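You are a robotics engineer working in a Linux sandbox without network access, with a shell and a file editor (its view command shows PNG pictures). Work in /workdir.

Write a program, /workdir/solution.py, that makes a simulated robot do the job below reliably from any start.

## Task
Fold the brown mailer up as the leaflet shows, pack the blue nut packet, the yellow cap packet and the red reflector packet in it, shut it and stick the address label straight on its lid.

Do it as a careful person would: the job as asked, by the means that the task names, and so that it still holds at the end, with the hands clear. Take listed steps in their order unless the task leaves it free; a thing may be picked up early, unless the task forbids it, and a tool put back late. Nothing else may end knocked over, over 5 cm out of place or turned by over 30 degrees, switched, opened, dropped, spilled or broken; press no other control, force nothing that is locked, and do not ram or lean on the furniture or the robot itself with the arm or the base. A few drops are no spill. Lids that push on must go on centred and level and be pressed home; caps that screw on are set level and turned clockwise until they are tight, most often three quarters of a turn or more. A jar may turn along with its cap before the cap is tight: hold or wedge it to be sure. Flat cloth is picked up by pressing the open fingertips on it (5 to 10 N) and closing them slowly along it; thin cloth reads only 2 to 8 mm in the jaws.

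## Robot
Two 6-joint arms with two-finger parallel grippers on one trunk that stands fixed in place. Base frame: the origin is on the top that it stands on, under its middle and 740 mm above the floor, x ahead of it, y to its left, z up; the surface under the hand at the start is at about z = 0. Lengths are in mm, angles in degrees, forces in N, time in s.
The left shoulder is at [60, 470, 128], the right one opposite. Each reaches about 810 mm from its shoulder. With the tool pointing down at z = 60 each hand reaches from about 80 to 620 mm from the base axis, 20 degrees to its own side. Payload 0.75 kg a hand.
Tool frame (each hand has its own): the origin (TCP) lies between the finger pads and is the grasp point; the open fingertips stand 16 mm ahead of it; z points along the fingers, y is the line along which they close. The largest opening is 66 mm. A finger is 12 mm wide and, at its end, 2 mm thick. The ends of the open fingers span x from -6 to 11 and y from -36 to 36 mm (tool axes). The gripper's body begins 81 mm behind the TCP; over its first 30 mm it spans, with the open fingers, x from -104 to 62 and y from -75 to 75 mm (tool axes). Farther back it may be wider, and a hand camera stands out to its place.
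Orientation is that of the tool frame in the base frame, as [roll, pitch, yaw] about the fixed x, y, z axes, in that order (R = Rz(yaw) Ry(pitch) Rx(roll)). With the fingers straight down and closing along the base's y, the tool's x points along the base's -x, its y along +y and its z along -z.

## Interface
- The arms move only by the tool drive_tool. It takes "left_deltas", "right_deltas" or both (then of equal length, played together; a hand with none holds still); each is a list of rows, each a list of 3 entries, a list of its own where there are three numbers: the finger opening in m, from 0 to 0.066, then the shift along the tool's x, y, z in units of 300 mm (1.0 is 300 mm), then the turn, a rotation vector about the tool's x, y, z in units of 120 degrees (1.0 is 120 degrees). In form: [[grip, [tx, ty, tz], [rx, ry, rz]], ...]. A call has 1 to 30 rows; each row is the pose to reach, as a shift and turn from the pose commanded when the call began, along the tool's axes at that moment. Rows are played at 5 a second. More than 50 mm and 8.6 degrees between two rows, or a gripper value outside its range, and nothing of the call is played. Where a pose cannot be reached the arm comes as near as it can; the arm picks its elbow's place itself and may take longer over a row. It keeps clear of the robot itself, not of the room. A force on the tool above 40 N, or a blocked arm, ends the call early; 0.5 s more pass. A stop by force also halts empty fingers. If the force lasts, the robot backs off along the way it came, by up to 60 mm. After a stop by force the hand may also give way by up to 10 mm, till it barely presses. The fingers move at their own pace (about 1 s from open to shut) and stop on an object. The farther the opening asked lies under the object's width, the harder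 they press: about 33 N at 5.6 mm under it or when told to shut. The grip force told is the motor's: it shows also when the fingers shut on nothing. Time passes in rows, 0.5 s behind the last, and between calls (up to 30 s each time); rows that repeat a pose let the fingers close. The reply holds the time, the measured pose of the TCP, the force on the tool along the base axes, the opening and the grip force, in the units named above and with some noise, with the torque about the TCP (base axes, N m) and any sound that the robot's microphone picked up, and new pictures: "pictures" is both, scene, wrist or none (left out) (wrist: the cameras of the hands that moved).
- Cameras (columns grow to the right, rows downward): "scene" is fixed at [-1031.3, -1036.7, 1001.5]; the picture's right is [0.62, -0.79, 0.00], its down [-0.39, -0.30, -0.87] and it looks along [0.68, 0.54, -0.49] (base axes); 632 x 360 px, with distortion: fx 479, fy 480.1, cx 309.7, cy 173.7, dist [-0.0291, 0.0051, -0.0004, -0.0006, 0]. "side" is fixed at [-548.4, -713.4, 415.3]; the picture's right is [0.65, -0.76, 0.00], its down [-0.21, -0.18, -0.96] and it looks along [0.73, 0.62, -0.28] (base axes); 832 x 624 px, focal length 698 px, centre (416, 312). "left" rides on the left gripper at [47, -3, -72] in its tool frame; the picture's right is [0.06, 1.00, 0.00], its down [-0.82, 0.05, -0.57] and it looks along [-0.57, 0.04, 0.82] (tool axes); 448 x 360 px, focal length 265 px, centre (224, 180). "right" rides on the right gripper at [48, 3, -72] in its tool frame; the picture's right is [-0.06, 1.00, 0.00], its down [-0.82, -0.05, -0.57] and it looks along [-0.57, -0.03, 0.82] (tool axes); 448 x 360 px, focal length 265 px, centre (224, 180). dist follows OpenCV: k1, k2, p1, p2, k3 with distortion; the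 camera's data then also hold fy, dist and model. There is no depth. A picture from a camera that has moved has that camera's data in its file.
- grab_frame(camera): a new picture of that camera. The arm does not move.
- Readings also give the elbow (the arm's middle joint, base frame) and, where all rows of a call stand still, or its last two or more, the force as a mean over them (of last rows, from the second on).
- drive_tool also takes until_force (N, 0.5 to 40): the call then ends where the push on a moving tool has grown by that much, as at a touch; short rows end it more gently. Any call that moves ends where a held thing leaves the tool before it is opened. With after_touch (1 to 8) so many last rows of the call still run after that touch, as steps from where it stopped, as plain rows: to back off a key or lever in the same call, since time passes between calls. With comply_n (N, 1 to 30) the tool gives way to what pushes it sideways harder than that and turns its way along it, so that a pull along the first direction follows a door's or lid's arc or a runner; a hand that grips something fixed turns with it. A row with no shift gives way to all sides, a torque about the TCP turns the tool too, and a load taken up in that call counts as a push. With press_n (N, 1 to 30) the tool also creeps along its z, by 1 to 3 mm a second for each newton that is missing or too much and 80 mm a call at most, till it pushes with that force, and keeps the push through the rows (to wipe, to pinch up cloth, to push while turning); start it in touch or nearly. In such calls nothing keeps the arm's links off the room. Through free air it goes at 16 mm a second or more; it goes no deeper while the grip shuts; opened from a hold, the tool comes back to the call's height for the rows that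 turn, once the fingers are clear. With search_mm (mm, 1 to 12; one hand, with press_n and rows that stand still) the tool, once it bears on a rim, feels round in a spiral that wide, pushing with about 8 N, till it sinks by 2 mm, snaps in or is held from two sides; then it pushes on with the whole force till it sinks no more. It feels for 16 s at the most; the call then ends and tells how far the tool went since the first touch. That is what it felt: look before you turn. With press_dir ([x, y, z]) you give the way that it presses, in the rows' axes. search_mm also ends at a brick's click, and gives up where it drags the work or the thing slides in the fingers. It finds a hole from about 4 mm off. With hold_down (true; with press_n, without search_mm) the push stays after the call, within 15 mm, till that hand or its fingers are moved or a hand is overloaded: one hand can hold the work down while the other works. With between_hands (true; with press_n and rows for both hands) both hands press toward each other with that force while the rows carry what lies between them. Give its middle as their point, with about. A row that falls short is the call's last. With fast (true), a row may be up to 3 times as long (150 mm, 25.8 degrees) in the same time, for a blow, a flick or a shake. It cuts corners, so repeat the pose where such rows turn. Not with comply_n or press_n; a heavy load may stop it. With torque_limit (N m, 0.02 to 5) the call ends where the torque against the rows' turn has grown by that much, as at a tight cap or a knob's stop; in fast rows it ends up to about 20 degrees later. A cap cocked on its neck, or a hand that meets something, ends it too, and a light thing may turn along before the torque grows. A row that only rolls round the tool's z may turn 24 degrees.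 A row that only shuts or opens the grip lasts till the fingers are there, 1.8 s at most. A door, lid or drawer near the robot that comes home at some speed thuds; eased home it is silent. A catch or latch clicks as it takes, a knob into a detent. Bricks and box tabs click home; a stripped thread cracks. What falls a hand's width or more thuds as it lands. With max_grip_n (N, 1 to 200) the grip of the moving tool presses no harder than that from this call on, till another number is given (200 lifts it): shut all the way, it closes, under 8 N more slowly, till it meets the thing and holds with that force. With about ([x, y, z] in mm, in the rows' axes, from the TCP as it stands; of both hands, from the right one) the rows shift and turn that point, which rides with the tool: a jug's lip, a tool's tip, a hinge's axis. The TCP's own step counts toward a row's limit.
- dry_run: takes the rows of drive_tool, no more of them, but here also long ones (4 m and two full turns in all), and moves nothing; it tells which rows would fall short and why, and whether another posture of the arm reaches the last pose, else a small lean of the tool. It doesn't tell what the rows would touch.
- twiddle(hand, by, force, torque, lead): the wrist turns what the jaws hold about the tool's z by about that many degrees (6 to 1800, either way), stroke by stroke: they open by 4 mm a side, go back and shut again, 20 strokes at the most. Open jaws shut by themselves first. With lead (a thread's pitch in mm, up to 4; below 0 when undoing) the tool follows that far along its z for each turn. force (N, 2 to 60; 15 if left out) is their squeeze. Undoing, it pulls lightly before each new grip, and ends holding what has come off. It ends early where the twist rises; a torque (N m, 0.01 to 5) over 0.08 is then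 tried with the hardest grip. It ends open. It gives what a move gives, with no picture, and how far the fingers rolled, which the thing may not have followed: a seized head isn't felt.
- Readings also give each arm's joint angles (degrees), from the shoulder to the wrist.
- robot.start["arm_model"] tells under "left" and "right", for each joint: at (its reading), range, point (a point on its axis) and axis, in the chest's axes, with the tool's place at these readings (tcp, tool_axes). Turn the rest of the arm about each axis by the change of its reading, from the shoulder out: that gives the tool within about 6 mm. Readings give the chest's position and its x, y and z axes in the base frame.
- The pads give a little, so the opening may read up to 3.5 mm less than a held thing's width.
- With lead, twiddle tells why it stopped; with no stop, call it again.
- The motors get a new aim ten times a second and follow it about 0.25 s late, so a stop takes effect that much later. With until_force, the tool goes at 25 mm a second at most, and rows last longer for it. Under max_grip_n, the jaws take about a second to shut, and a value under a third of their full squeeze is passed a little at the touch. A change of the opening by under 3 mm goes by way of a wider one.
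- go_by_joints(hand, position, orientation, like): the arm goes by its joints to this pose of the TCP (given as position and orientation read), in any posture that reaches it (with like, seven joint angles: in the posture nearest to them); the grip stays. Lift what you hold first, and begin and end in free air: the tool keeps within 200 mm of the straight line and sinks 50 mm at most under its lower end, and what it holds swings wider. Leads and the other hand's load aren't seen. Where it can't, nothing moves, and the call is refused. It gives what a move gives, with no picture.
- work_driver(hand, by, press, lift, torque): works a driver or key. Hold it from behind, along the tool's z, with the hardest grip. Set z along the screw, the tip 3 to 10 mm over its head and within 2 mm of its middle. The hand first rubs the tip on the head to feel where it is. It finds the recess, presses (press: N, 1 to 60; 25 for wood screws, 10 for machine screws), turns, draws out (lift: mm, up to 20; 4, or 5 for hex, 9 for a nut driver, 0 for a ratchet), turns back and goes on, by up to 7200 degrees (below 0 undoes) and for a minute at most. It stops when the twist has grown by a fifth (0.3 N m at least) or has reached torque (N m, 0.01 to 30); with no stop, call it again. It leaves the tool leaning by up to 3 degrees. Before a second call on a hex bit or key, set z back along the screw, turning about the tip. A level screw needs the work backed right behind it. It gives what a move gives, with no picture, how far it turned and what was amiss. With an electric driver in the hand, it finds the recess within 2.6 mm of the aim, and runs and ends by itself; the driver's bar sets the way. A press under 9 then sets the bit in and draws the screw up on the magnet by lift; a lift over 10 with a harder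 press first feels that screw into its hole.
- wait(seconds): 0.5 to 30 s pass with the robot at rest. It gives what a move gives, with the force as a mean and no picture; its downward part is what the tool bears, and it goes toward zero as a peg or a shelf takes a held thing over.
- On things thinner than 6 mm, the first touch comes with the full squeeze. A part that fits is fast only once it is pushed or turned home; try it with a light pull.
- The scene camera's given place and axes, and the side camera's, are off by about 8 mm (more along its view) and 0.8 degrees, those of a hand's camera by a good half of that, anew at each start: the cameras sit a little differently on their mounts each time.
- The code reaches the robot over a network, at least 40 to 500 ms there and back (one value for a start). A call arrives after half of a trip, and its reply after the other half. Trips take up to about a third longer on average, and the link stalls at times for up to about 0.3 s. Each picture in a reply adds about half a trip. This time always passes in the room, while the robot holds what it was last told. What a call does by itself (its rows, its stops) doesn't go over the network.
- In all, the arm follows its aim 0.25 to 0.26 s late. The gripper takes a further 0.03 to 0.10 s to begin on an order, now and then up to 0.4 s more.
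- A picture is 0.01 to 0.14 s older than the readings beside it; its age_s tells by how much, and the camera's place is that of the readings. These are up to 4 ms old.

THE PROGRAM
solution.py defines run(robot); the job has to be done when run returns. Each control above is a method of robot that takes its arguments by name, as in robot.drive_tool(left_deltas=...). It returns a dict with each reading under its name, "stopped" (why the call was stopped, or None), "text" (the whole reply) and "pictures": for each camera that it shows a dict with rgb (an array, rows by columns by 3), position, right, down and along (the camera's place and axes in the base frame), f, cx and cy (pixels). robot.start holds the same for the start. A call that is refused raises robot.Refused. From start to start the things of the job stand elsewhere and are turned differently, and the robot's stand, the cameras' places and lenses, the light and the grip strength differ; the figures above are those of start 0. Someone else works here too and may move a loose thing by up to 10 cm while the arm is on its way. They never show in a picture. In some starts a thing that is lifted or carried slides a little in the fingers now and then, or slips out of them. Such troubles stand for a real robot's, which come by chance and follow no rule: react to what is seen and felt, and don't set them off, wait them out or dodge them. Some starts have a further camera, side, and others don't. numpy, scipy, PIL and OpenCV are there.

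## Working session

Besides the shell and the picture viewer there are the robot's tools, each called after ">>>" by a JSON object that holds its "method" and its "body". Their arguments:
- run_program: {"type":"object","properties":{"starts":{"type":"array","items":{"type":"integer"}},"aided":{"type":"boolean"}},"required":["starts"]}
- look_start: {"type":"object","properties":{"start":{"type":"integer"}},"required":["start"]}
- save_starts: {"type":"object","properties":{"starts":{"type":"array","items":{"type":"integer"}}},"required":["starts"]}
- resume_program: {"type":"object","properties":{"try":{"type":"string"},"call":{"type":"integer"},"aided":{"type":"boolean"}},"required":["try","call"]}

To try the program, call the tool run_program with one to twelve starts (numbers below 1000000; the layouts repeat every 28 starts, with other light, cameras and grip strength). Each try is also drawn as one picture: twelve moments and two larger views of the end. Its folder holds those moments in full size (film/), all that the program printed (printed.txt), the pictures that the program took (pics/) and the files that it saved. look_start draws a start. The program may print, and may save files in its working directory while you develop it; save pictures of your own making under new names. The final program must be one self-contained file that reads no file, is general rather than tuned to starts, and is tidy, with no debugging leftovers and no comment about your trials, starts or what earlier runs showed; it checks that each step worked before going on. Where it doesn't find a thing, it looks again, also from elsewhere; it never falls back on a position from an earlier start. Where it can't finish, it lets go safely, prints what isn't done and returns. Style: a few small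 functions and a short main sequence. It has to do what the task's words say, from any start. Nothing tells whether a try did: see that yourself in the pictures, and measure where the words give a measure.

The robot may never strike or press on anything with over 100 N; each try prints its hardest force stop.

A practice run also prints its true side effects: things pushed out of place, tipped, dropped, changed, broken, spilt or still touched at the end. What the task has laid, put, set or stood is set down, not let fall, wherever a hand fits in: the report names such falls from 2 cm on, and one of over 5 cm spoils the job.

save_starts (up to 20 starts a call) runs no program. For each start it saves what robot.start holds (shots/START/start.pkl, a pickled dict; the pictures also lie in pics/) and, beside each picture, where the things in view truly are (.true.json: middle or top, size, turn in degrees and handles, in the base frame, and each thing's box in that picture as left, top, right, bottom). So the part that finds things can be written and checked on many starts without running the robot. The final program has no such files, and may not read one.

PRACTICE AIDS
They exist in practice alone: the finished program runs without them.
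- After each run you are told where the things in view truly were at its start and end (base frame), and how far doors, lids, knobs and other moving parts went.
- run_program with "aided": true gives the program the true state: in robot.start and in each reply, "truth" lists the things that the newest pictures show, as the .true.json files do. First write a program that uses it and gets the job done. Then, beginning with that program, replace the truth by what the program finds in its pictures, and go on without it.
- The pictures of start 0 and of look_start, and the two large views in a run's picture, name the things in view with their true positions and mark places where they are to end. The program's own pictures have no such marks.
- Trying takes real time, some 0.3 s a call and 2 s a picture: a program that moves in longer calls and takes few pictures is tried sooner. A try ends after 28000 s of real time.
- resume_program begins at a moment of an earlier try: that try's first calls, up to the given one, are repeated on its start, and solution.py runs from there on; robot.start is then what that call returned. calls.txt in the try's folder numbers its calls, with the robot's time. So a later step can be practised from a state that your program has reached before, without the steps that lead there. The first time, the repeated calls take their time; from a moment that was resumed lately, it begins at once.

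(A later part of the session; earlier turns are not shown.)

```bash
cd /workdir; ls; wc -l dev/*.py; cat dev/fold.py
```

```text
__pycache__
bundle.pkl
cal.pkl
dev
dev_052
dev_054
dev_old
fing.pkl
parts.py
pics
runs
shots
solution.py
start0
tab.py
  192 dev/arm.py
   67 dev/box.py
   81 dev/chk.py
  103 dev/dbg.py
   61 dev/dry.py
    9 dev/dryx.py
  461 dev/fold.py
  123 dev/geo.py
  174 dev/goods.py
  156 dev/hands.py
   53 dev/main.py
   15 dev/mont.py
   37 dev/off.py
  375 dev/see.py
    7 dev/t.py
    1 dev/var.py
 1915 total


# ---------------------------------------------------------------- folding

ROLLING_PLACE = (213, 165, 0)           # where both hands reach the right wall
SURVEY = {'left': ((270, 100, 250, 60), (170, 340, 330, 90), (260, 380, 240, 15), (160, 350, 340, 165), (175, 160, 250, -165)),
          'right': ((310, -130, 240, 75), (180, -90, 330, 165), (260, -20, 270, 110), (215, 50, 320, -45))}


def survey(rig, box):
    """Finds the flat blank, and learns from it where the hands truly are."""
    box.place[:] = 150, 100, 0
    seen = search(box, [rig.scene()], 250, 180) > .7
    if not seen:
        box.place[:] = 150, 100, 0
    for arm in rig.arms:
        watch(rig, box, arm)
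    if not seen and search(box, rig.views(rig.left), 250, 180) < .7:
        raise Trouble('the flat mailer is not to be seen')
    views = []
    for arm in rig.arms:
        for *eye, heading in SURVEY[arm.side]:
            travel(rig, arm, looking(arm, eye, apply(box.pose, (60, 0, 0)), heading), grip=OPEN, over=0)
            views += rig.views(arm)
        watch(rig, box, arm)
        rig.grip(arm, 12)
        views += rig.views(arm)
        rig.grip(arm, OPEN)
    calibrate(rig.arms, box, views)
    for arm in rig.arms:
        arm.aim = arm.aim._replace(pose=arm.pose)
    if support(box, views)[1] < .8:
        raise Trouble('the pictures of the flat mailer do not agree')


def lever(rig, arm, crease, length, s, top, tilt, squeeze):
    """One finger presses beside a flat flap's crease, the other takes its edge, and the hand rolls. Tells how far."""
    def span(tilt, gap, z=2.5):
        return crease @ hand((-3.5, 0, z), 180, tilt, finger=s * gap / 2, roll=90 - 90 * s)
    gap, lifted = length + 3, 0
    rig.go(arm, span(tilt, length + 7, 14), span(tilt, length + 7, 8), mm=12, free=True)
    arm.bearing = 20 * s
    rig.go(arm, span(tilt, length + 7), (span(tilt, length + 7), -16 * UP), mm=3)
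    bear(rig, arm, 22)
    try:
        rig.go(arm, *[span(tilt, gap)] * 6, grip=length - 14, max_grip_n=squeeze)
        bear(rig, arm, 22)
        for tilt in (-10, -22, -35, -top):
            rig.go(arm, span(tilt, gap), degrees=2)
            if arm.gap < length - 4:
                break
            lifted = -tilt
            bear(rig, arm, 22, 1)
        rig.go(arm, (span(tilt / 2, gap), -10 * UP), degrees=3)
    except Stopped:
        pass
    rig.go(arm, (span(tilt / 2, OPEN, 9), 0 * UP), *[span(tilt / 2, OPEN, 9)] * 2, span(tilt / 2, OPEN, 50), grip=OPEN, max_grip_n=200)
    arm.bearing = 0
    return lifted


def prise(rig, box, name, crease, length, s, top):
    """Breaks a flat flap's crease, so that its edge stands off the table."""
    for tilt, squeeze in ((2.8, 8), (3.6, 10), (3.4, 8), (2.8, 11), (4.2, 9), (2.2, 8)):
        approach(rig, box, rig.left, crease @ hand((-3.5, 0, 22), 180, 2.8, finger=s * (length + 7) / 2, roll=90 - 90 * s),
                 grip=length + 7, over=40 if apart(rig.left.goal, box.pose @ crease) < 90 else 120)
        lifted = lever(rig, rig.left, box.pose @ crease, length, s, top, tilt, squeeze)
        box.expect(10, **{name: max(sprung(lifted + 3), box.angles[name])})
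        if not look(rig, box):
            inspect(rig, box)
        if box.angles[name] > (12 if lifted > 30 else 17):
            return
    if box.angles[name] < 12:
        raise Trouble(f'the {name} flap would not lift')


def in_plane(point, inward, s):
    """The tool in a flat panel's plane, its fingertips at point."""
    return hand((*point, CARD / 2), inward, 90, roll=90 - 90 * s)


def local(box, panel, **angles):
    return inv(box.pose) @ box.frame(panel, **angles)


def drag(rig, box, place):
    """Each hand presses its fingertips on the flat blank, and together they draw it to a place."""
    def hold(arm, at):
        point, heading, tilt = ((50, 60, CARD), 110, 0) if arm is rig.left else ((150, -85, CARD), 85, 30)
        return hand(apply(planar(*at), point), heading, tilt)

    def pull(arm, path):
        spots = [hold(arm, at) for at in path]
        return [(B, 7.5 * unit(B[:3, 3] - A[:3, 3]) - 13 * UP) for A, B in zip(spots, spots[1:])]
    for slack in (1, 1, 1.3, 1.6, 2):
        if np.all(np.abs(box.place - place) < np.array([10, 8, 3.5]) * slack):
            return
        for arm in rig.arms:
            press(rig, arm, hold(arm, box.place), 11)
        path = np.linspace(box.place, place, int(np.max(np.abs(box.place - place) / (6, 6, 2))) + 3)
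        box.place[:] = place
        rig.move({arm: pull(arm, path) for arm in rig.arms})
        let_up(rig, *rig.arms, mm=60)
        watch(rig, box, rig.right)
        if not look(rig, box):
            inspect(rig, box)
    raise Trouble('the blank would not slide')


def front_wall(rig, box):
    """Lifts the front wall where its ears pass the robot's post and shoulder, and folds it far over: it springs back."""
    arm, grasp, clear = rig.left, in_plane((-100.5, 45), 0, 1), np.array([92, 200, 0])

    def at(angle, place=clear):
        return planar(*place) @ local(box, 'front', front=angle) @ grasp
    if box.angles['front'] < 30:
        drag(rig, box, (88, 211, 2))
        prise(rig, box, 'front', planar(-56.5, 45, 180), 59, 1, 38)
    first = max(box.angles['front'], 36)
    pinch(rig, box, arm, local(box, 'front', front=first) @ grasp, 44, 30, 90, check=first > 36, side=(-28, 0, 3) if first < 50 else None)
    aside, box.place[:] = box.place - clear, clear
    box.expect(15, front=55)
    rig.go(arm, *[at(a, clear + aside * max(1 - (a - first) / 40, 0)) for a in steps(first, 130, 5)], push=-3 * UP)
    box.expect(8, front=83, left_front_ear=-8, right_front_ear=-8)
    with suppress(Stopped):
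        rig.go(arm, (at(136), -9 * UP), (at(150), -13 * UP), degrees=3)
        for _ in range(6):
            if arm.pose[2, 3] > at(149)[2, 3]:
                rig.go(arm, push=arm.aim.push - UP * min(34 - arm.force[2], 7))
    box.place[:] = 52, 205, 0
    rig.go(arm, (at(135), -4 * UP), *[at(a) for a in steps(130, 86, 6)])
    rig.go(arm, at(86, box.place), mm=8, degrees=2)
    release(rig, arm, 40, 25)


def back_wall(rig, box):
    """Draws the tuck flap over the base, which folds the back wall, while the other hand holds the blank down."""
    arm, grasp = rig.left, in_plane((252, -10), 180, -1)

    def at(back, lid, tuck):
        return box.frame('tuck', back=back, lid=lid, tuck=tuck) @ grasp
    if box.angles['back'] < 10 and box.angles['tuck'] < 16:
        prise(rig, box, 'tuck', planar(225, 0, 0), 52, -1, 45)
    press(rig, rig.right, box.pose @ hand((25, -172, CARD), 120, 33), 25)
    first = box.angles['back']
    lift = [at(a, np.interp(a, (0, 30), (0, 12)), np.interp(a, (0, 40, 110, 140), (56, 30, 10, 5))) for a in steps(first, 144, 4)]
    pinch(rig, box, arm, inv(box.pose) @ lift[0], 52, 30, 90 + 2 * first, check=False, side=None if first > 10 else (20, 0, 5))
    box.expect(8, back=74, tuck=20, left_back_ear=-4, right_back_ear=-4)
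    box.angles['lid'] = 3
    rig.go(arm, *lift, *[lift[-1]] * 2, mm=15)
    rig.go(arm, *[at(a, np.interp(a, (78, 144), (2, 12)), np.interp(a, (78, 144), (20, 5))) for a in steps(144, 78, 5)])
    release(rig, arm, 35, 25)
    let_up(rig, rig.right, mm=120)


def grab_front(rig, box, check=True):
    pose = local(box, 'front') @ in_plane((-89, 72), -20, 1)
    return pinch(rig, box, rig.left, pose, 36, check=check)


def grab_back(rig, box, check=True):
    """Pinches the back wall's end of the lid, from the left."""
    box.angles['back'] = max(box.angles['back'], 70)
    return pinch(rig, box, rig.left, local(box, 'back') @ aimed((103, 76, CARD / 2), (.42, 1, 0), (1, 0, 0)), 56, 80, check=check)


def grab_side(rig, box, arm, x=-15, lean=0., check=True):
    """Pinches the finished side wall on the hand's own side."""
    pose = aimed((x, SIGN[arm.side] * 94.6, 32 + 25 * lean), (-lean, 0, 1), (-1, 0, 0))
    return pinch(rig, box, arm, pose, 34, 50, 130, check)


# For each small flap the strokes that fold it: (its angle, the hand's lean outward, its lean inward, its roll).
STROKES = {
    'right_back_ear': [[(0, .9, -.1, -14), (30, .9, 0, -14), (60, .9, .28, -14), (90, .75, .55, -14), (166, .5, .8, -14)]],
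    'right_front_ear': [[(0, .35, 0, -20), (60, .5, .17, 0), (164, .5, .42, 0)]],
    'left_back_ear': [[(0, 1.2, -.2, 45), (60, 1.3, .1, 60), (102, 1.3, .25, 75)], [(28, .2, .75, 95), (100, .2, .75, 95), (168, .3, .9, 100)]],
    'left_front_ear': [[(0, .3, 0, -50), (80, .4, -.12, -70), (120, .4, -.05, -80), (160, .3, .2, -90)]],
    'left_wing': [[(48, .6, .2, 0), (85, .55, .5, 0), (170, .6, 1.25, 65)]],
    'right_wing': [[(48, .6, .2, 10), (85, .6, .5, 20), (170, .8, 1.25, 75)]]}


def sprung(angle):
    """Where a flap comes to rest that was folded to this angle."""
    return max(.545 * (angle - 8), 0)


def stroke_pose(box, flap, stroke, angle, off=3.):
    parent, crease, _, _ = PANELS[flap]
    W, (along, r) = box.frame(parent), {'front': (-78.5, 40), 'back': (78.5, 40), 'lid': (162, 37)}[parent]
    out, up, inward = W[:3, 1] * np.sign(crease[1]), W[:3, 0] * np.sign(along), W[:3, 2]
    angles, *columns = np.array(stroke).T
    lean_out, lean_in, roll = (np.interp(angle, angles, c) for c in columns)
    a, roll = np.radians([angle, roll])
    tip = (apply(W, (along, crease[1], CARD / 2)) + out * (r * np.cos(a) + off * np.sin(a))
           + inward * (r * np.sin(a) - off * np.cos(a)))
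    return aimed(tip, up + out * lean_out + inward * lean_in, inward * np.sin(roll) - out * np.cos(roll))


def fold_flap(rig, box, arm, flap):
    """Pushes an ear or a wing round with the fingertips, so far that it springs back to square."""
    for stroke in STROKES[flap][-1 if box.angles[flap] > 47 else 0:]:
        def at(angle, off=3.):
            return stroke_pose(box, flap, stroke, angle, off)
        first, top = stroke[0][0] or min(box.angles[flap], 0), stroke[-1][0]
        outside = back(at(first, 24), 50) if first > 0 else shift(*box.way(0, SIGN[arm.side] * 25, 40)) @ at(first, 26)
        travel(rig, arm, outside, grip=0, over=85)
        rig.go(arm, at(first, np.interp(first, (0, 48), (22, 0))), free=True)
        box.expect(12, **{flap: sprung(top)})
        rig.go(arm, *[at(a) for a in steps(first, top, 6)], mm=8)
        rig.go(arm, *[at(a) for a in steps(top, sprung(top) - 18, 10)], back(at(sprung(top) - 18, 8), 50), mm=12)


def ears(rig, box, arm):
    holder = rig.other(arm)
    if arm is rig.right:
        held = slide(rig, box, holder, grab_front(rig, box), (228, 194, 0))
    else:
        held = slide(rig, box, holder, grab_side(rig, box, holder), (224, 54, 0))
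    for wall in ('back', 'front'):
        if box.angles[f'{arm.side}_{wall}_ear'] < 72:
            fold_flap(rig, box, arm, f'{arm.side}_{wall}_ear')
    if arm is rig.right:
        stand_up(rig, box, 'front', slide(rig, box, holder, held, ROLLING_PLACE))
    release(rig, holder)


def side_hand(box, s, tip, tilt, finger, roll=0):
    """The hand over a side wall, closing across it; finger: how far outward of its middle the fingertip at tip is."""
    return aimed(tip, UP + box.way(0, s, 0) * np.tan(np.radians(tilt)), (box.pose @ turn('z', roll))[:3, 0] * -1, finger * -s)


def rolling(box, s, angle, tilt=35., finger=33., roll=0):
    """The hand whose fingertip pushes the side flap, for the sum of the flap's three angles."""
    outer, over = min(angle, 90), max(angle - 90, 0)
    side, top = SIDES[s < 0], min(over / 2, 66)
    F = box.frame(side + '_inner', **{side + '_outer': outer, side + '_top': top, side + '_inner': over - top})
    return side_hand(box, s, apply(F, (-15, s * np.interp(angle, (90, 170, 270), (200, 207, 190)), -1)), tilt, finger, roll)


def raise_side(rig, box, arm, held):
    """The holder tips the mailer, so that a finger gets under the side flap and stands it up."""
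    holder, s = rig.other(arm), SIGN[arm.side]
    edge, roll = (221, 0) if s < 0 else (-100, 25)

    def tipped(share):
        return box.pose @ turn('x', s * share * np.degrees(np.arcsin(68 / (221 + abs(edge)))), (0, edge, 0))

    def at(angle):
        return rolling(box, s, angle, roll=np.interp(angle, (35, 92), (roll, 0)))
    aside, hook = shift(*box.way(0, 34, 0)), side_hand(box, s, apply(tipped(1), (-15, s * 199, -26)), 35, 33, roll)
    rig.go(holder, (holder.goal, 0 * UP), (aside if s < 0 else np.eye(4)) @ tipped(1) @ held, degrees=1.5, mm=6)
    travel(rig, arm, hook if s < 0 else aside @ hook, grip=OPEN, over=160)
    rig.move({holder: [tipped(1) @ held], arm: [hook]}, mm=8)
    shares = np.linspace(.1, 1, 10)
    rig.move({holder: [tipped(1 - t) @ held for t in shares], arm: [blend(hook, at(35), t) for t in shares]})
    rig.go(holder, push=-8 * UP)
    box.expect(15, **{arm.side + '_outer': 40})
    rig.go(arm, *[at(a) for a in steps(35, 92, 5)], mm=10)


def astride_side(box, s, tilt, gap, y=99.5, z=35.):
    """The hand across a side wall, the outer fingertip at y, z."""
    return side_hand(box, s, apply(box.pose, (-15, s * y, z)), tilt, gap / 2)


# The stages of closing a roll: the hand's tilt, its opening, and the height of the fingertip behind the wall.
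ROLL = ((33, 52, 49), (22, 52, 42), (14, 44, 39), (5, 36, 37), (-4, 20, 35))


def roll_over(rig, box, arm):
    """Pushes the standing side flap over the ears, and changes fingers on it."""
    s = SIGN[arm.side]
    rig.go(arm, *[rolling(box, s, a, np.interp(a, (90, 150), (35, 40))) for a in steps(92, 150, 5)], mm=10)
    rig.go(arm, *[(rolling(box, s, 150, 40, g / 2), None, g) for g in steps(OPEN, 0, 9)])
    rig.go(arm, rolling(box, s, 150, 18, 0), *[(rolling(box, s, 150, 18, -g / 2), None, g) for g in steps(0, OPEN, 9)])
    rig.go(arm, astride_side(box, s, 26, OPEN, 114, 53), *[(astride_side(box, s, t, g, 48 + g, z), None, g)
                                                           for t, g, z in ((29, 60, 51), (31, 56, 50), ROLL[0])], mm=4)


def gather(rig, box, arm):
    """Takes a roll that has sprung open between the fingers, and stands it up again."""
    s = SIGN[arm.side]
    travel(rig, arm, astride_side(box, s, 28, OPEN, 160, 85), grip=OPEN, over=160)
    rig.go(arm, astride_side(box, s, 28, OPEN, 160, 42), astride_side(box, s, 28, OPEN, 140, 40), mm=6)
    rig.go(arm, astride_side(box, s, 30, 52, 124, 44), astride_side(box, s, *ROLL[0][:2], 96.5, ROLL[0][2]), grip=52, mm=5)


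def close_roll(rig, box, arm, y):
    """One fingertip backs the wall at y while the other turns the flap down inside it; then they squeeze the two together."""
    s = SIGN[arm.side]
    for first, last in zip(ROLL, ROLL[1:]):
        stages = [(tilt, 4 * round(gap / 4), z) for tilt, gap, z in np.linspace(first, last, 5)[1:]]
        with suppress(Slipped):
            rig.go(arm, *[(astride_side(box, s, tilt, gap, y, z), None, gap) for tilt, gap, z in stages])
    rig.go(arm, *[(astride_side(box, s, -5, 16), -3 * UP)] * 4, grip=0, max_grip_n=22)
    if arm.gap > 24:
        raise Trouble('the roll has not gone down inside the ears')


def work_in(rig, box, arm, clicks):
    """Leans the squeezing hand out, which lifts the tabs over the base, and back. Tells whether they have clicked in."""
    s = SIGN[arm.side]
    for lean in (12, 15, 15):
        for tilt in (3, lean, 4, -4) if arm.gap > 9.3 else (3, -5):
            with suppress(Slipped):
                rig.go(arm, astride_side(box, s, tilt, arm.gap), grip=0, degrees=3, max_grip_n=22)
        if rig.clicks >= clicks + 2 or arm.gap < 9.3:
            break
    return rig.clicks >= clicks + 2


def press_home(rig, box, arm, clicks):
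    """Lets go of the rolled wall and, unless its tabs have clicked in, presses on its top."""
    s, T, y = SIGN[arm.side], arm.goal, apply(inv(box.pose) @ arm.pose, TIP)[1]

    def over(height, tilt=4):
        return side_hand(box, s, apply(box.pose, (-15, y - s * 1.5, 63 + height)), tilt, 0)
    if rig.clicks < clicks + 2:
        rig.go(arm, T, (T, -18 * UP), (T, -18 * UP), max_grip_n=14)
        rig.go(arm, (T, -10 * UP), T, max_grip_n=7)
    rig.go(arm, *[(T, None, 16)] * 3, (T, 0 * UP, 24), back(T, 34), over(45, 12), max_grip_n=200)
    if rig.clicks < clicks + 2:
        rig.go(arm, *[over(45, 12)] * 3, over(14), grip=0, free=True)
        rig.go(arm, over(0), (over(0), -22 * UP), over(0), mm=3)
        rig.go(arm, (over(0), 0 * UP), over(5), over(45, 12))
    if rig.clicks >= clicks + 2:
        box.locked.add(arm.side)
        box.expect(3, front=91, back=85, **{arm.side + '_' + name: angle for name, angle in
                                             (('front_ear', 90), ('back_ear', 90), ('outer', 90), ('top', 83), ('inner', 97))})


def stand_up(rig, box, wall, held, slack=0):
    """The left hand turns the front or back wall that it holds upright, to its stop or slack degrees short of it."""
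    arm, (_, crease, axis, _) = rig.left, PANELS[wall]

    def turned(degrees):
        return box.pose @ turn(axis, degrees, (*crease, CARD / 2))

    def lag(T):
        return box.way(box.way(1, 0, 0) @ (arm.pose - T)[:3, 3], 0, 0)
    rig.go(arm, (turned(92 + slack / 2 - box.angles[wall]) @ held, -7 * UP), degrees=3)
    if slack:
        eased = shift(*lag(arm.goal)) @ turned(-slack) @ inv(box.pose) @ arm.goal
        rig.go(arm, eased)
        rig.go(arm, shift(*-lag(eased)) @ eased)
    box.expect(5, **{wall: 84})


def side_wall(rig, box, arm, held, meanwhile=lambda: None):
    """Rolls a side wall up and in."""
    fresh = box.angles[arm.side + '_outer'] < 25
    if fresh:
        raise_side(rig, box, arm, held)
    meanwhile()
    box.expect(15, **{arm.side + '_outer': 51, arm.side + '_top': 42, arm.side + '_inner': 55})
    (roll_over if fresh else gather)(rig, box, arm)
    close_roll(rig, box, arm, 100 if fresh else 97)


def right_wall(rig, box):
    """The roll only goes home over upright ears, so the left hand stands up whichever wall leans."""
    holder, arm, clicks = *rig.arms, rig.clicks
    if np.any(np.abs(box.place - ROLLING_PLACE) > (18, 15, 7)):
        stand_up(rig, box, 'front', slide(rig, box, holder, grab_front(rig, box), ROLLING_PLACE))
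        release(rig, holder)
    held = grab_back(rig, box)
    side_wall(rig, box, arm, held, lambda: stand_up(rig, box, 'back', held, 3.5))
    if not work_in(rig, box, arm, clicks):
        release(rig, holder, 80)
        stand_up(rig, box, 'front', grab_front(rig, box, check=False))
        work_in(rig, box, arm, clicks)
    press_home(rig, box, arm, clicks)
    release(rig, holder, 80)


def left_wall(rig, box):
    arm, holder, clicks = *rig.arms, rig.clicks
    side_wall(rig, box, arm, slide(rig, box, holder, grab_side(rig, box, holder), (240, 62, 8)))
    work_in(rig, box, arm, clicks)
    press_home(rig, box, arm, clicks)
    if 'left' in box.locked:
        rig.go(arm, shift(-30, 60, 0) @ arm.goal)
        slide(rig, box, holder, inv(box.pose) @ holder.goal, (228, 54, 0))
    release(rig, holder)


def wing(rig, box, arm):
    """Breaks a wing's crease in a pinch (a push would bend the lid instead), then pushes it round."""
    holder, s, flap = rig.other(arm), SIGN[arm.side], arm.side + '_wing'

    def at(angle):
        return local(box, flap, **{flap: angle}) @ aimed((187, s * 117, CARD / 2), (1, s * .55, 0), (0, -s, 0))
    grab_side(rig, box, holder, *((-24, .4) if s > 0 else ()))
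    rig.go(holder, push=-10 * UP)
    box.unsure['lid'] = 3
    inspect(rig, box, arm)
    if box.angles[flap] < 50:
        first = box.angles[flap]
        pinch(rig, box, arm, at(first), 30, 50, 230, check=False)
        box.expect(12, **{flap: sprung(110)})
        rig.go(arm, *[box.pose @ at(a) for a in (*steps(first, 110, 5), *steps(110, 61, 6))])
        release(rig, arm, 45, 20)
        rig.go(arm, shift(*box.way(0, s * 40, 0)) @ arm.goal)
    fold_flap(rig, box, arm, flap)
    rig.go(arm, shift(*box.way(-30, s * 40, 0)) @ arm.goal)
    release(rig, holder)
    rig.go(holder, shift(*box.way(-30, -s * 60, 0)) @ holder.goal)


def tuck(rig, box):
    """Bends the tuck flap, and by it the lid, so that the lid leans over the box."""
    arm, holder = rig.arms

    def at(lid, angle):
        return box.frame('tuck', lid=lid, tuck=angle) @ in_plane((250, 35), 210, -1)
    grab_side(rig, box, holder, -24, .4)
    rig.go(holder, push=-10 * UP)
    inspect(rig, box, arm)
    lid, first = box.angles['lid'], box.angles['tuck']
    pinch(rig, box, arm, inv(box.pose) @ at(lid, first), 44, 55, check=False)
    box.expect(10, tuck=54)
    rig.go(arm, *[at(lid, a) for a in (*steps(first, 105, 5), *steps(105, 45, 6))])
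    release(rig, holder)
    rig.go(holder, shift(*box.way(-30, -60, 0)) @ holder.goal)
    watch(rig, box, holder)
    box.expect(10, lid=26)
    rig.go(arm, *[(at(a, 45), -7 * UP) for a in steps(lid, 55, 2.5)])
    rig.go(arm, *[(at(a, 56), 0 * UP) for a in steps(50, 33, 4)])
    release(rig, arm, 95, 24)


def shut(rig, box):
    """With the right hand behind the box, one finger steers the tuck flap in, and the other presses the lid down."""
    arm, stop = rig.arms

    def astride(tip, finger, gap):
        return aimed(tip, box.way(-.27, 0, 1), box.way(0, -1, 0), finger * gap / 2)

    def closing(a):
        share = np.interp(a, (lid, level - 38), (0, 1))
        tip = apply(box.frame('tuck', lid=a, tuck=angle + (120 - angle) * share), (261, 0, 0))
        return astride(tip, -1, 44), box.way(6, 0, -2) * share
    lid, angle, level = box.angles['lid'], box.angles['tuck'], 180 - box.angles['back']
    behind = box.pose @ aimed((60, 0, 45), (.75, -.6, 1), (0, 1, 0))
    travel(rig, stop, shift(*box.way(20, -20, 50)) @ behind, grip=0, over=250)
    rig.go(stop, shift(*box.way(10, 0, 0)) @ behind, behind, mm=15)
    travel(rig, arm, shift(0, 0, 30) @ closing(lid)[0], grip=44, over=230)
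    rig.go(arm, closing(lid)[0], mm=10)
    box.expect(15, lid=45, tuck=50)
    path = [closing(a) for a in steps(lid, level - 38, 2)]
    rig.move({arm: path, stop: [(behind, box.way(-3, 0, 0) * t) for t in np.linspace(0, 1, len(path))]})
    rig.go(arm, *[closing(a) for a in steps(level - 38, level - 21, 2)])
    rear = apply(arm.goal, TIP + (0, 22, 0))
    rig.move({arm: [(astride(rear, 1, g), -2 * UP, g) for g in steps(44, OPEN, 4)], stop: [(behind, 0 * UP)]})
    spot = apply(inv(box.frame('lid', lid=level - 21)), rear) * (1, 1, 0)
    rig.go(arm, *[astride(apply(box.frame('lid', lid=a), spot), 1, OPEN) for a in steps(level - 21, level, 2)])
    rig.go(arm, push=-10 * UP)
    box.expect(15, lid=92, tuck=86, back=88)
    let_up(rig, arm, mm=90)
    rig.go(stop, shift(*box.way(20, -20, 120)) @ stop.goal)
```

```bash
cd /workdir; cat dev/arm.py dev/hands.py
```

```text
# ---------------------------------------------------------------- moving the arms

SIDES = ('left', 'right')
DOWN = np.diag([-1., 1., -1., 1.])
TIP = np.array([3.4, 0, 16.3])          # the middle of the shut fingertips, in the tool frame
OPEN = 66.
JOINT_AXES = (2, 1, 1, 2, 1, 2)
STIFFNESS = np.array([200., 340, 320, 60, 120, 40])     # N m a radian


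class Trouble(Exception):
    """A step has not worked."""


class Stopped(Trouble):
    """The robot has ended a move early."""


class Slipped(Stopped):
    """It has done so because something left the fingers."""


def droop_and_drag(side, q):
    """How far each joint sags under the arm's weight, and how far friction lets it trail its command."""
    frames = links(side, q)
    out = frames[0][:3, 0]
    weights = ((7.8, frames[1], (20, 0, 200)), (3.1, frames[2], (0, 0, 100)), (4., frames[3], (0, 0, 250)),
               (10., frames[5], (-18, 0, 93)))
    shoulder, elbow = (sum(w * (apply(F, c) - frames[j][:3, 3]) @ out for w, F, c in weights[j - 1:]) / 1000
                       for j in (1, 2))
    return np.array([0, .09 * shoulder, .11 * elbow, 0, 0, 0]), np.array([.18, .1 + .063 * abs(shoulder), .47, .2, .26, .2])


class Aim(NamedTuple):
    """What a hand is to do: its true pose, its opening and the force (N, base axes) that its fingertips exert."""
    pose: np.ndarray
    grip: float
    push: np.ndarray


class Arm:
    """One arm. Its poses are where the tool truly is: the readings, corrected by its stand and its joints' offsets."""

    def __init__(self, side, reply):
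        self.side, self.bearing = side, 0.
        self.stand, self.offsets, self.seat = np.zeros((3, 6))
        self.mount = inv(read_pose(reply, side)) @ camera_pose(reply['pictures'][side])
        self.white = white_of(reply['pictures'][side])
        self.read(reply)
        self.command, self.way = read_pose(reply, side), np.zeros(6)
        self.aim = Aim(self.pose, min(self.gap, OPEN), np.zeros(3))

    def read(self, reply):
        q = read_joints(reply, self.side)
        fine = joints_for(self.side, read_pose(reply, self.side), q)
        self.q = fine if fine is not None and np.abs(fine - q).max() < .5 else q
        self.gap, self.force = reply[self.side + '_finger_gap'], np.array(reply[self.side + '_contact_force'])

    @property
    def footing(self):
        """The transform from where the arm should stand to where it does."""
        return shift(*SHOULDER[self.side]) @ twist(self.stand) @ inv(shift(*SHOULDER[self.side]))

    def true(self, q):
        return self.footing @ forward(self.side, q + self.offsets)

    @property
    def pose(self):
        return self.true(self.q)

    @property
    def camera(self):
        """The hand's camera in the tool frame."""
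        return self.mount @ twist(self.seat)

    @property
    def goal(self):
        return self.aim.pose

    def joints(self, aim, near):
        """The joint readings that reach a pose, with what the joints yield under the push added."""
        q = joints_for(self.side, inv(self.footing) @ aim.pose, near)
        if q is None:
            raise Trouble(f'the {self.side} hand cannot reach {aim.pose[:3, 3].round()}')
        tip = apply(aim.pose, TIP + (0, self.bearing, 0))
        torques = [np.cross(tip - F[:3, 3], aim.push) @ F[:3, k] for F, k in zip(links(self.side, q), JOINT_AXES)]
        return q - self.offsets + np.degrees(np.array(torques) / 1000 / STIFFNESS)

    def commands(self, aims):
        """For each aim, the command that brings the soft arm there, and the way its joints last moved."""
        q, way, out = self.joints(self.aim, self.q), self.way, []
        for aim in aims:
            last, q = q, self.joints(aim, q)
            way = np.clip(way + (q - last) / .2, -1, 1)
            droop, drag = droop_and_drag(self.side, q)
            out.append((forward(self.side, q - droop + drag * way), way))
        return out

    def learn(self, share):
        """In free air: take what is left between aim and reading into the idea of the command."""
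        droop, drag = droop_and_drag(self.side, self.q)
        self.command = blend(self.command, forward(self.side, self.q - droop + drag * self.way), share)

    def halt(self, reply, aims):
        """After a stop, the command is the pose measured then; an arm that leans on nothing has sagged since."""
        row = re.search(r'row (\d+)', reply['stopped'])
        grip = aims[min(int(row.group(1)), len(aims)) - 1 if row else -1].grip
        self.command, self.way, self.aim = read_pose(reply, self.side), np.zeros(6), Aim(self.pose, grip, np.zeros(3))
        if 'held thing' in reply['stopped']:
            droop, drag = droop_and_drag(self.side, self.q)
            self.way = (droop / drag).clip(-1, 1)
            self.learn(1)

    def track(self, path, grip=None, push=None, mm=30, degrees=6):
        """Rows along a path of poses; a pose may come as (pose, push) or (pose, push, grip)."""
        start, rows = self.aim._replace(grip=self.aim.grip if grip is None else grip), []
        for point in path:
            T, force, gap = (*point, None)[:3] if isinstance(point, tuple) else (point, push, None)
            end = Aim(T, start.grip if gap is None else gap, start.push if force is None else np.array(force, float))
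            way = untwist(inv(start.pose) @ T)
            n = int(np.ceil(max(1, np.linalg.norm(way[:3]) / mm, np.linalg.norm(way[3:]) / degrees,
                                np.linalg.norm(end.push - start.push) / 4)))
            rows += [Aim(blend(start.pose, T, i / n), end.grip, start.push + (end.push - start.push) * i / n)
                     for i in range(1, n + 1)]
            start = end
        return rows


class Rig:
    """Both arms, and the calls that move them."""

    def __init__(self, robot):
        self.robot, self.clicks = robot, 0
        self.arms = self.left, self.right = [Arm(side, robot.start) for side in SIDES]

    def other(self, arm):
        return self.arms[arm is self.left]

    def take(self, reply):
        self.clicks += str(reply.get('heard')).count('click')
        for arm in self.arms:
            arm.read(reply)
        return reply

    def views(self, *arms):
        """New pictures from these arms' cameras."""
        pictures = self.play({arm: [arm.aim] for arm in arms}, 'wrist')['pictures']
        return [View(pictures[arm.side], arm) for arm in arms]

    def scene(self):
        return View(self.robot.grab_frame(camera='scene')['pictures']['scene'])

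    def play(self, tracks, pictures='none', **options):
        """Plays {arm: aims}, a row for each aim."""
        count = max(map(len, tracks.values()))
        for first in range(0, count, 30):
            rows, plans = {}, {}
            for arm, track in tracks.items():
                aims = (track + track[-1:] * count)[first:min(first + 30, count)]
                plans[arm] = aims, arm.commands(aims)
                moves = [untwist(inv(arm.command) @ C) for C, _ in plans[arm][1]]
                rows[arm.side + '_deltas'] = [[aim.grip / 1000, (m[:3] / 300).tolist(), (m[3:] / 120).tolist()]
                                              for aim, m in zip(aims, moves)]
            reply = self.take(self.robot.drive_tool(pictures=pictures, **rows, **options))
            for arm, (aims, commands) in plans.items():
                if reply['stopped']:
                    arm.halt(reply, aims)
                else:
                    arm.aim, (arm.command, arm.way) = aims[-1], commands[-1]
            if reply['stopped']:
                raise (Slipped if 'held thing' in reply['stopped'] else Stopped)(reply['stopped'])
        return reply

    def move(self, paths, grip=None, push=None, mm=30, degrees=6, free=False, **options):
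        """Moves {arm: path}; the hands start together. With free, they end in free air."""
        self.play({arm: arm.track(path, grip, push, mm, degrees) for arm, path in paths.items()}, **options)
        for arm in paths if free else ():
            if apart(arm.pose, arm.goal) > 14:
                arm.learn(1)
                self.play({arm: [arm.aim._replace(pose=blend(arm.pose, arm.goal, i / 5)) for i in (1, 2, 3, 4, 5, 5)]}, fast=True)
                if apart(arm.pose, arm.goal) > 18:
                    arm.learn(1)
                    goal, arm.aim = arm.goal, arm.aim._replace(pose=arm.pose)
                    raise Trouble(f'the {arm.side} hand falls short of {goal[:3, 3].round()}')
            arm.learn(.5)

    def go(self, arm, *path, **options):
        self.move({arm: path or [arm.goal]}, **options)

    def grip(self, arm, gap, rows=5, **options):
        self.go(arm, *[arm.goal] * rows, grip=gap, **options)


# ---------------------------------------------------------------- ways to use a hand

UP = np.array([0, 0, 1.])
CLEAR = 260.            # above the open lid
SIGN = {'left': 1, 'right': -1}


def hand(point, heading, tilt, finger=0., roll=0):
    """Tool pose: the tip of a finger (y offset) at point; the fingers lean toward heading and close along it."""
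    return shift(*point) @ turn('z', heading - 90) @ turn('x', tilt) @ turn('z', roll) @ DOWN @ shift(*-(TIP + (0, finger, 0)))


def aimed(tip, axis, bracket, finger=0.):
    """Tool pose: a fingertip at tip, the wrist in the direction axis from it, the camera on the side opposite bracket."""
    z = -unit(axis)
    y = unit(np.cross(bracket, z))
    T = shift(*tip)
    T[:3, :3] = np.c_[np.cross(y, z), y, z]
    return T @ shift(*-(TIP + (0, finger, 0)))


def looking(arm, eye, target, heading):
    """Tool pose: the camera at eye, with target above the fingers in its picture; they lie toward heading."""
    z = unit(np.subtract(target, eye))
    x = unit(np.cross(turn('z', heading)[:3, 0], z))
    T = shift(*eye)
    T[:3, :3] = np.c_[x, np.cross(z, x), z]
    return T @ turn('x', -10) @ inv(arm.camera)


def back(T, mm):
    return T @ shift(0, 0, -mm)


def above(T, z):
    return shift(0, 0, z - T[2, 3]) @ T


def steps(a, b, step):
    return np.linspace(a, b, int(np.ceil(abs(b - a) / step)) + 1)


def swing(arm, A, B):
    """The poses from A to B with all joints turning evenly."""
    a, b = joints_for(arm.side, A, arm.q), joints_for(arm.side, B)
    if a is None or b is None:
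        raise Trouble(f'the {arm.side} hand cannot reach {B[:3, 3].round()}')
    return [forward(arm.side, q) for q in np.linspace(a, b, int(np.abs(b - a).max() / 12) + 2)[1:]]


def aloft(arm, T, z):
    """T raised toward the height z as far as the wrist bends, and drawn in as far as the arm's reach demands."""
    for height in np.arange(z, T[2, 3], -15):
        x, y, rise = apply(above(T, height), (0, 0, -HAND)) - SHOULDER[arm.side]
        keep = min(1., np.sqrt(max(590 ** 2 - rise ** 2, 0)) / np.hypot(x, y))
        raised = shift(x * (keep - 1), y * (keep - 1), 0) @ above(T, height)
        q = joints_for(arm.side, raised, arm.q)
        if q is not None and q[4] < JOINT_HIGH[4] - 5:
            return raised
    return T


def travel(rig, arm, *path, over=120., grip=None, gently=False):
    """Up to the height over, across, and down to the path's first pose."""
    A, B = (aloft(arm, T, over) for T in (arm.goal, path[0]))
    rig.go(arm, A, A, *swing(arm, A, B), B, *path, path[-1], free=True, grip=grip,
           **({} if gently else {'mm': 48, 'degrees': 15, 'fast': True}))


def bear(rig, arm, newtons, tries=3):
    """Trims the downward push till the hand feels that force."""
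    for _ in range(tries):
        if abs(newtons - arm.force[2]) < 3:
            return
        rig.go(arm, push=np.r_[arm.aim.push[:2], max(arm.aim.push[2] - (newtons - arm.force[2]) * .8, -newtons - 15)])


def press(rig, arm, T, newtons, over=120.):
    """Sets the shut fingertips down at T."""
    travel(rig, arm, shift(0, 0, 25) @ T, over=over, grip=0)
    rig.go(arm, shift(0, 0, 7) @ T, mm=10, free=True)
    rig.go(arm, T, (T, -.7 * newtons * UP), mm=4)
    bear(rig, arm, newtons)


def let_up(rig, *arms, mm=40):
    rig.move({arm: [(arm.goal, 0 * UP), shift(0, 0, 5) @ arm.goal, shift(0, 0, mm) @ arm.goal] for arm in arms})


def release(rig, arm, mm=50, gap=30):
    rig.go(arm, (arm.goal, 0 * UP), *[(arm.goal, None, gap)] * 3, back(arm.goal, mm), max_grip_n=200)


# ---------------------------------------------------------------- keeping an eye on the mailer

def look(rig, box, *arms):
    """Updates the mailer's place and angles from these arms' cameras. Tells whether the pictures bear it out."""
    return recognise(box, rig.views(*arms or rig.arms))


def watch(rig, box, arm, place=None, shifted=(0, 0, 0)):
    """Takes a free hand out of the way, to where its camera sees the mailer (at a place where it is going to be)."""
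    s, target = SIGN[arm.side], apply(planar(*(box.place if place is None else place)), (25, 0, 55))
    eye = np.array([200 if s < 0 else 235, np.clip(target[1] + 245 * s, -230, 400), 335]) + shifted
    T = looking(arm, eye, target, np.degrees(np.arctan2(*(target - eye)[1::-1])))
    if apart(T, arm.goal) > 25 or arm.aim.grip < OPEN:
        travel(rig, arm, T, over=CLEAR if box.angles['back'] > 20 else 150)
        rig.grip(arm, OPEN, 4 if arm.gap < OPEN - 5 else 1)


def inspect(rig, box, *arms):
    """Looks at the mailer with these free hands, from elsewhere too if need be."""
    for shifted in ((0, 0, 0), (60, 0, 15), (-35, 0, 30)):
        for arm in arms or rig.arms:
            watch(rig, box, arm, shifted=shifted)
        if look(rig, box, *arms):
            return
    raise Trouble('the mailer is not where or as it should be')


def approach(rig, box, arm, pose, **options):
    """Goes to a pose in the mailer's frame, and again while the mailer turns out to lie elsewhere."""
    for _ in range(4):
        travel(rig, arm, box.pose @ pose, **options)
        if not look(rig, box):
            inspect(rig, box)
        if apart(box.pose @ pose, arm.goal) < 10:
            return
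    raise Trouble('the mailer does not stay in place')


def pinch(rig, box, arm, pose, gap, run=45, over=CLEAR, check=True, side=None):
    """Pinches card at a pose in the mailer's frame, coming along the fingers or from the side. Gives the pose back."""
    outside = back(pose, run) if side is None else shift(0, 0, 15) @ shift(*side) @ pose
    if check:
        approach(rig, box, arm, outside, grip=gap, over=over)
    else:
        travel(rig, arm, box.pose @ outside, grip=gap, over=over)
    rig.go(arm, box.pose @ (back(pose, run - 8) if side is None else shift(*side) @ pose), box.pose @ pose, mm=12)
    rig.grip(arm, 0, 6 if gap > 50 else 5)
    if arm.gap < .7:
        raise Trouble('the fingers shut on nothing')
    return pose


def slide(rig, box, arm, held, place):
    """Slides the mailer by the wall that the hand holds, and holds it down. Gives the hand's pose in its frame."""
    other = rig.other(arm)
    watch(rig, box, other, place)
    rig.go(arm, (arm.goal, 0 * UP), planar(*place) @ held, mm=10, degrees=2)
    rig.go(arm, push=-10 * UP)
    box.place[:] = place
    inspect(rig, box, other)
    return inv(box.pose) @ arm.goal
```

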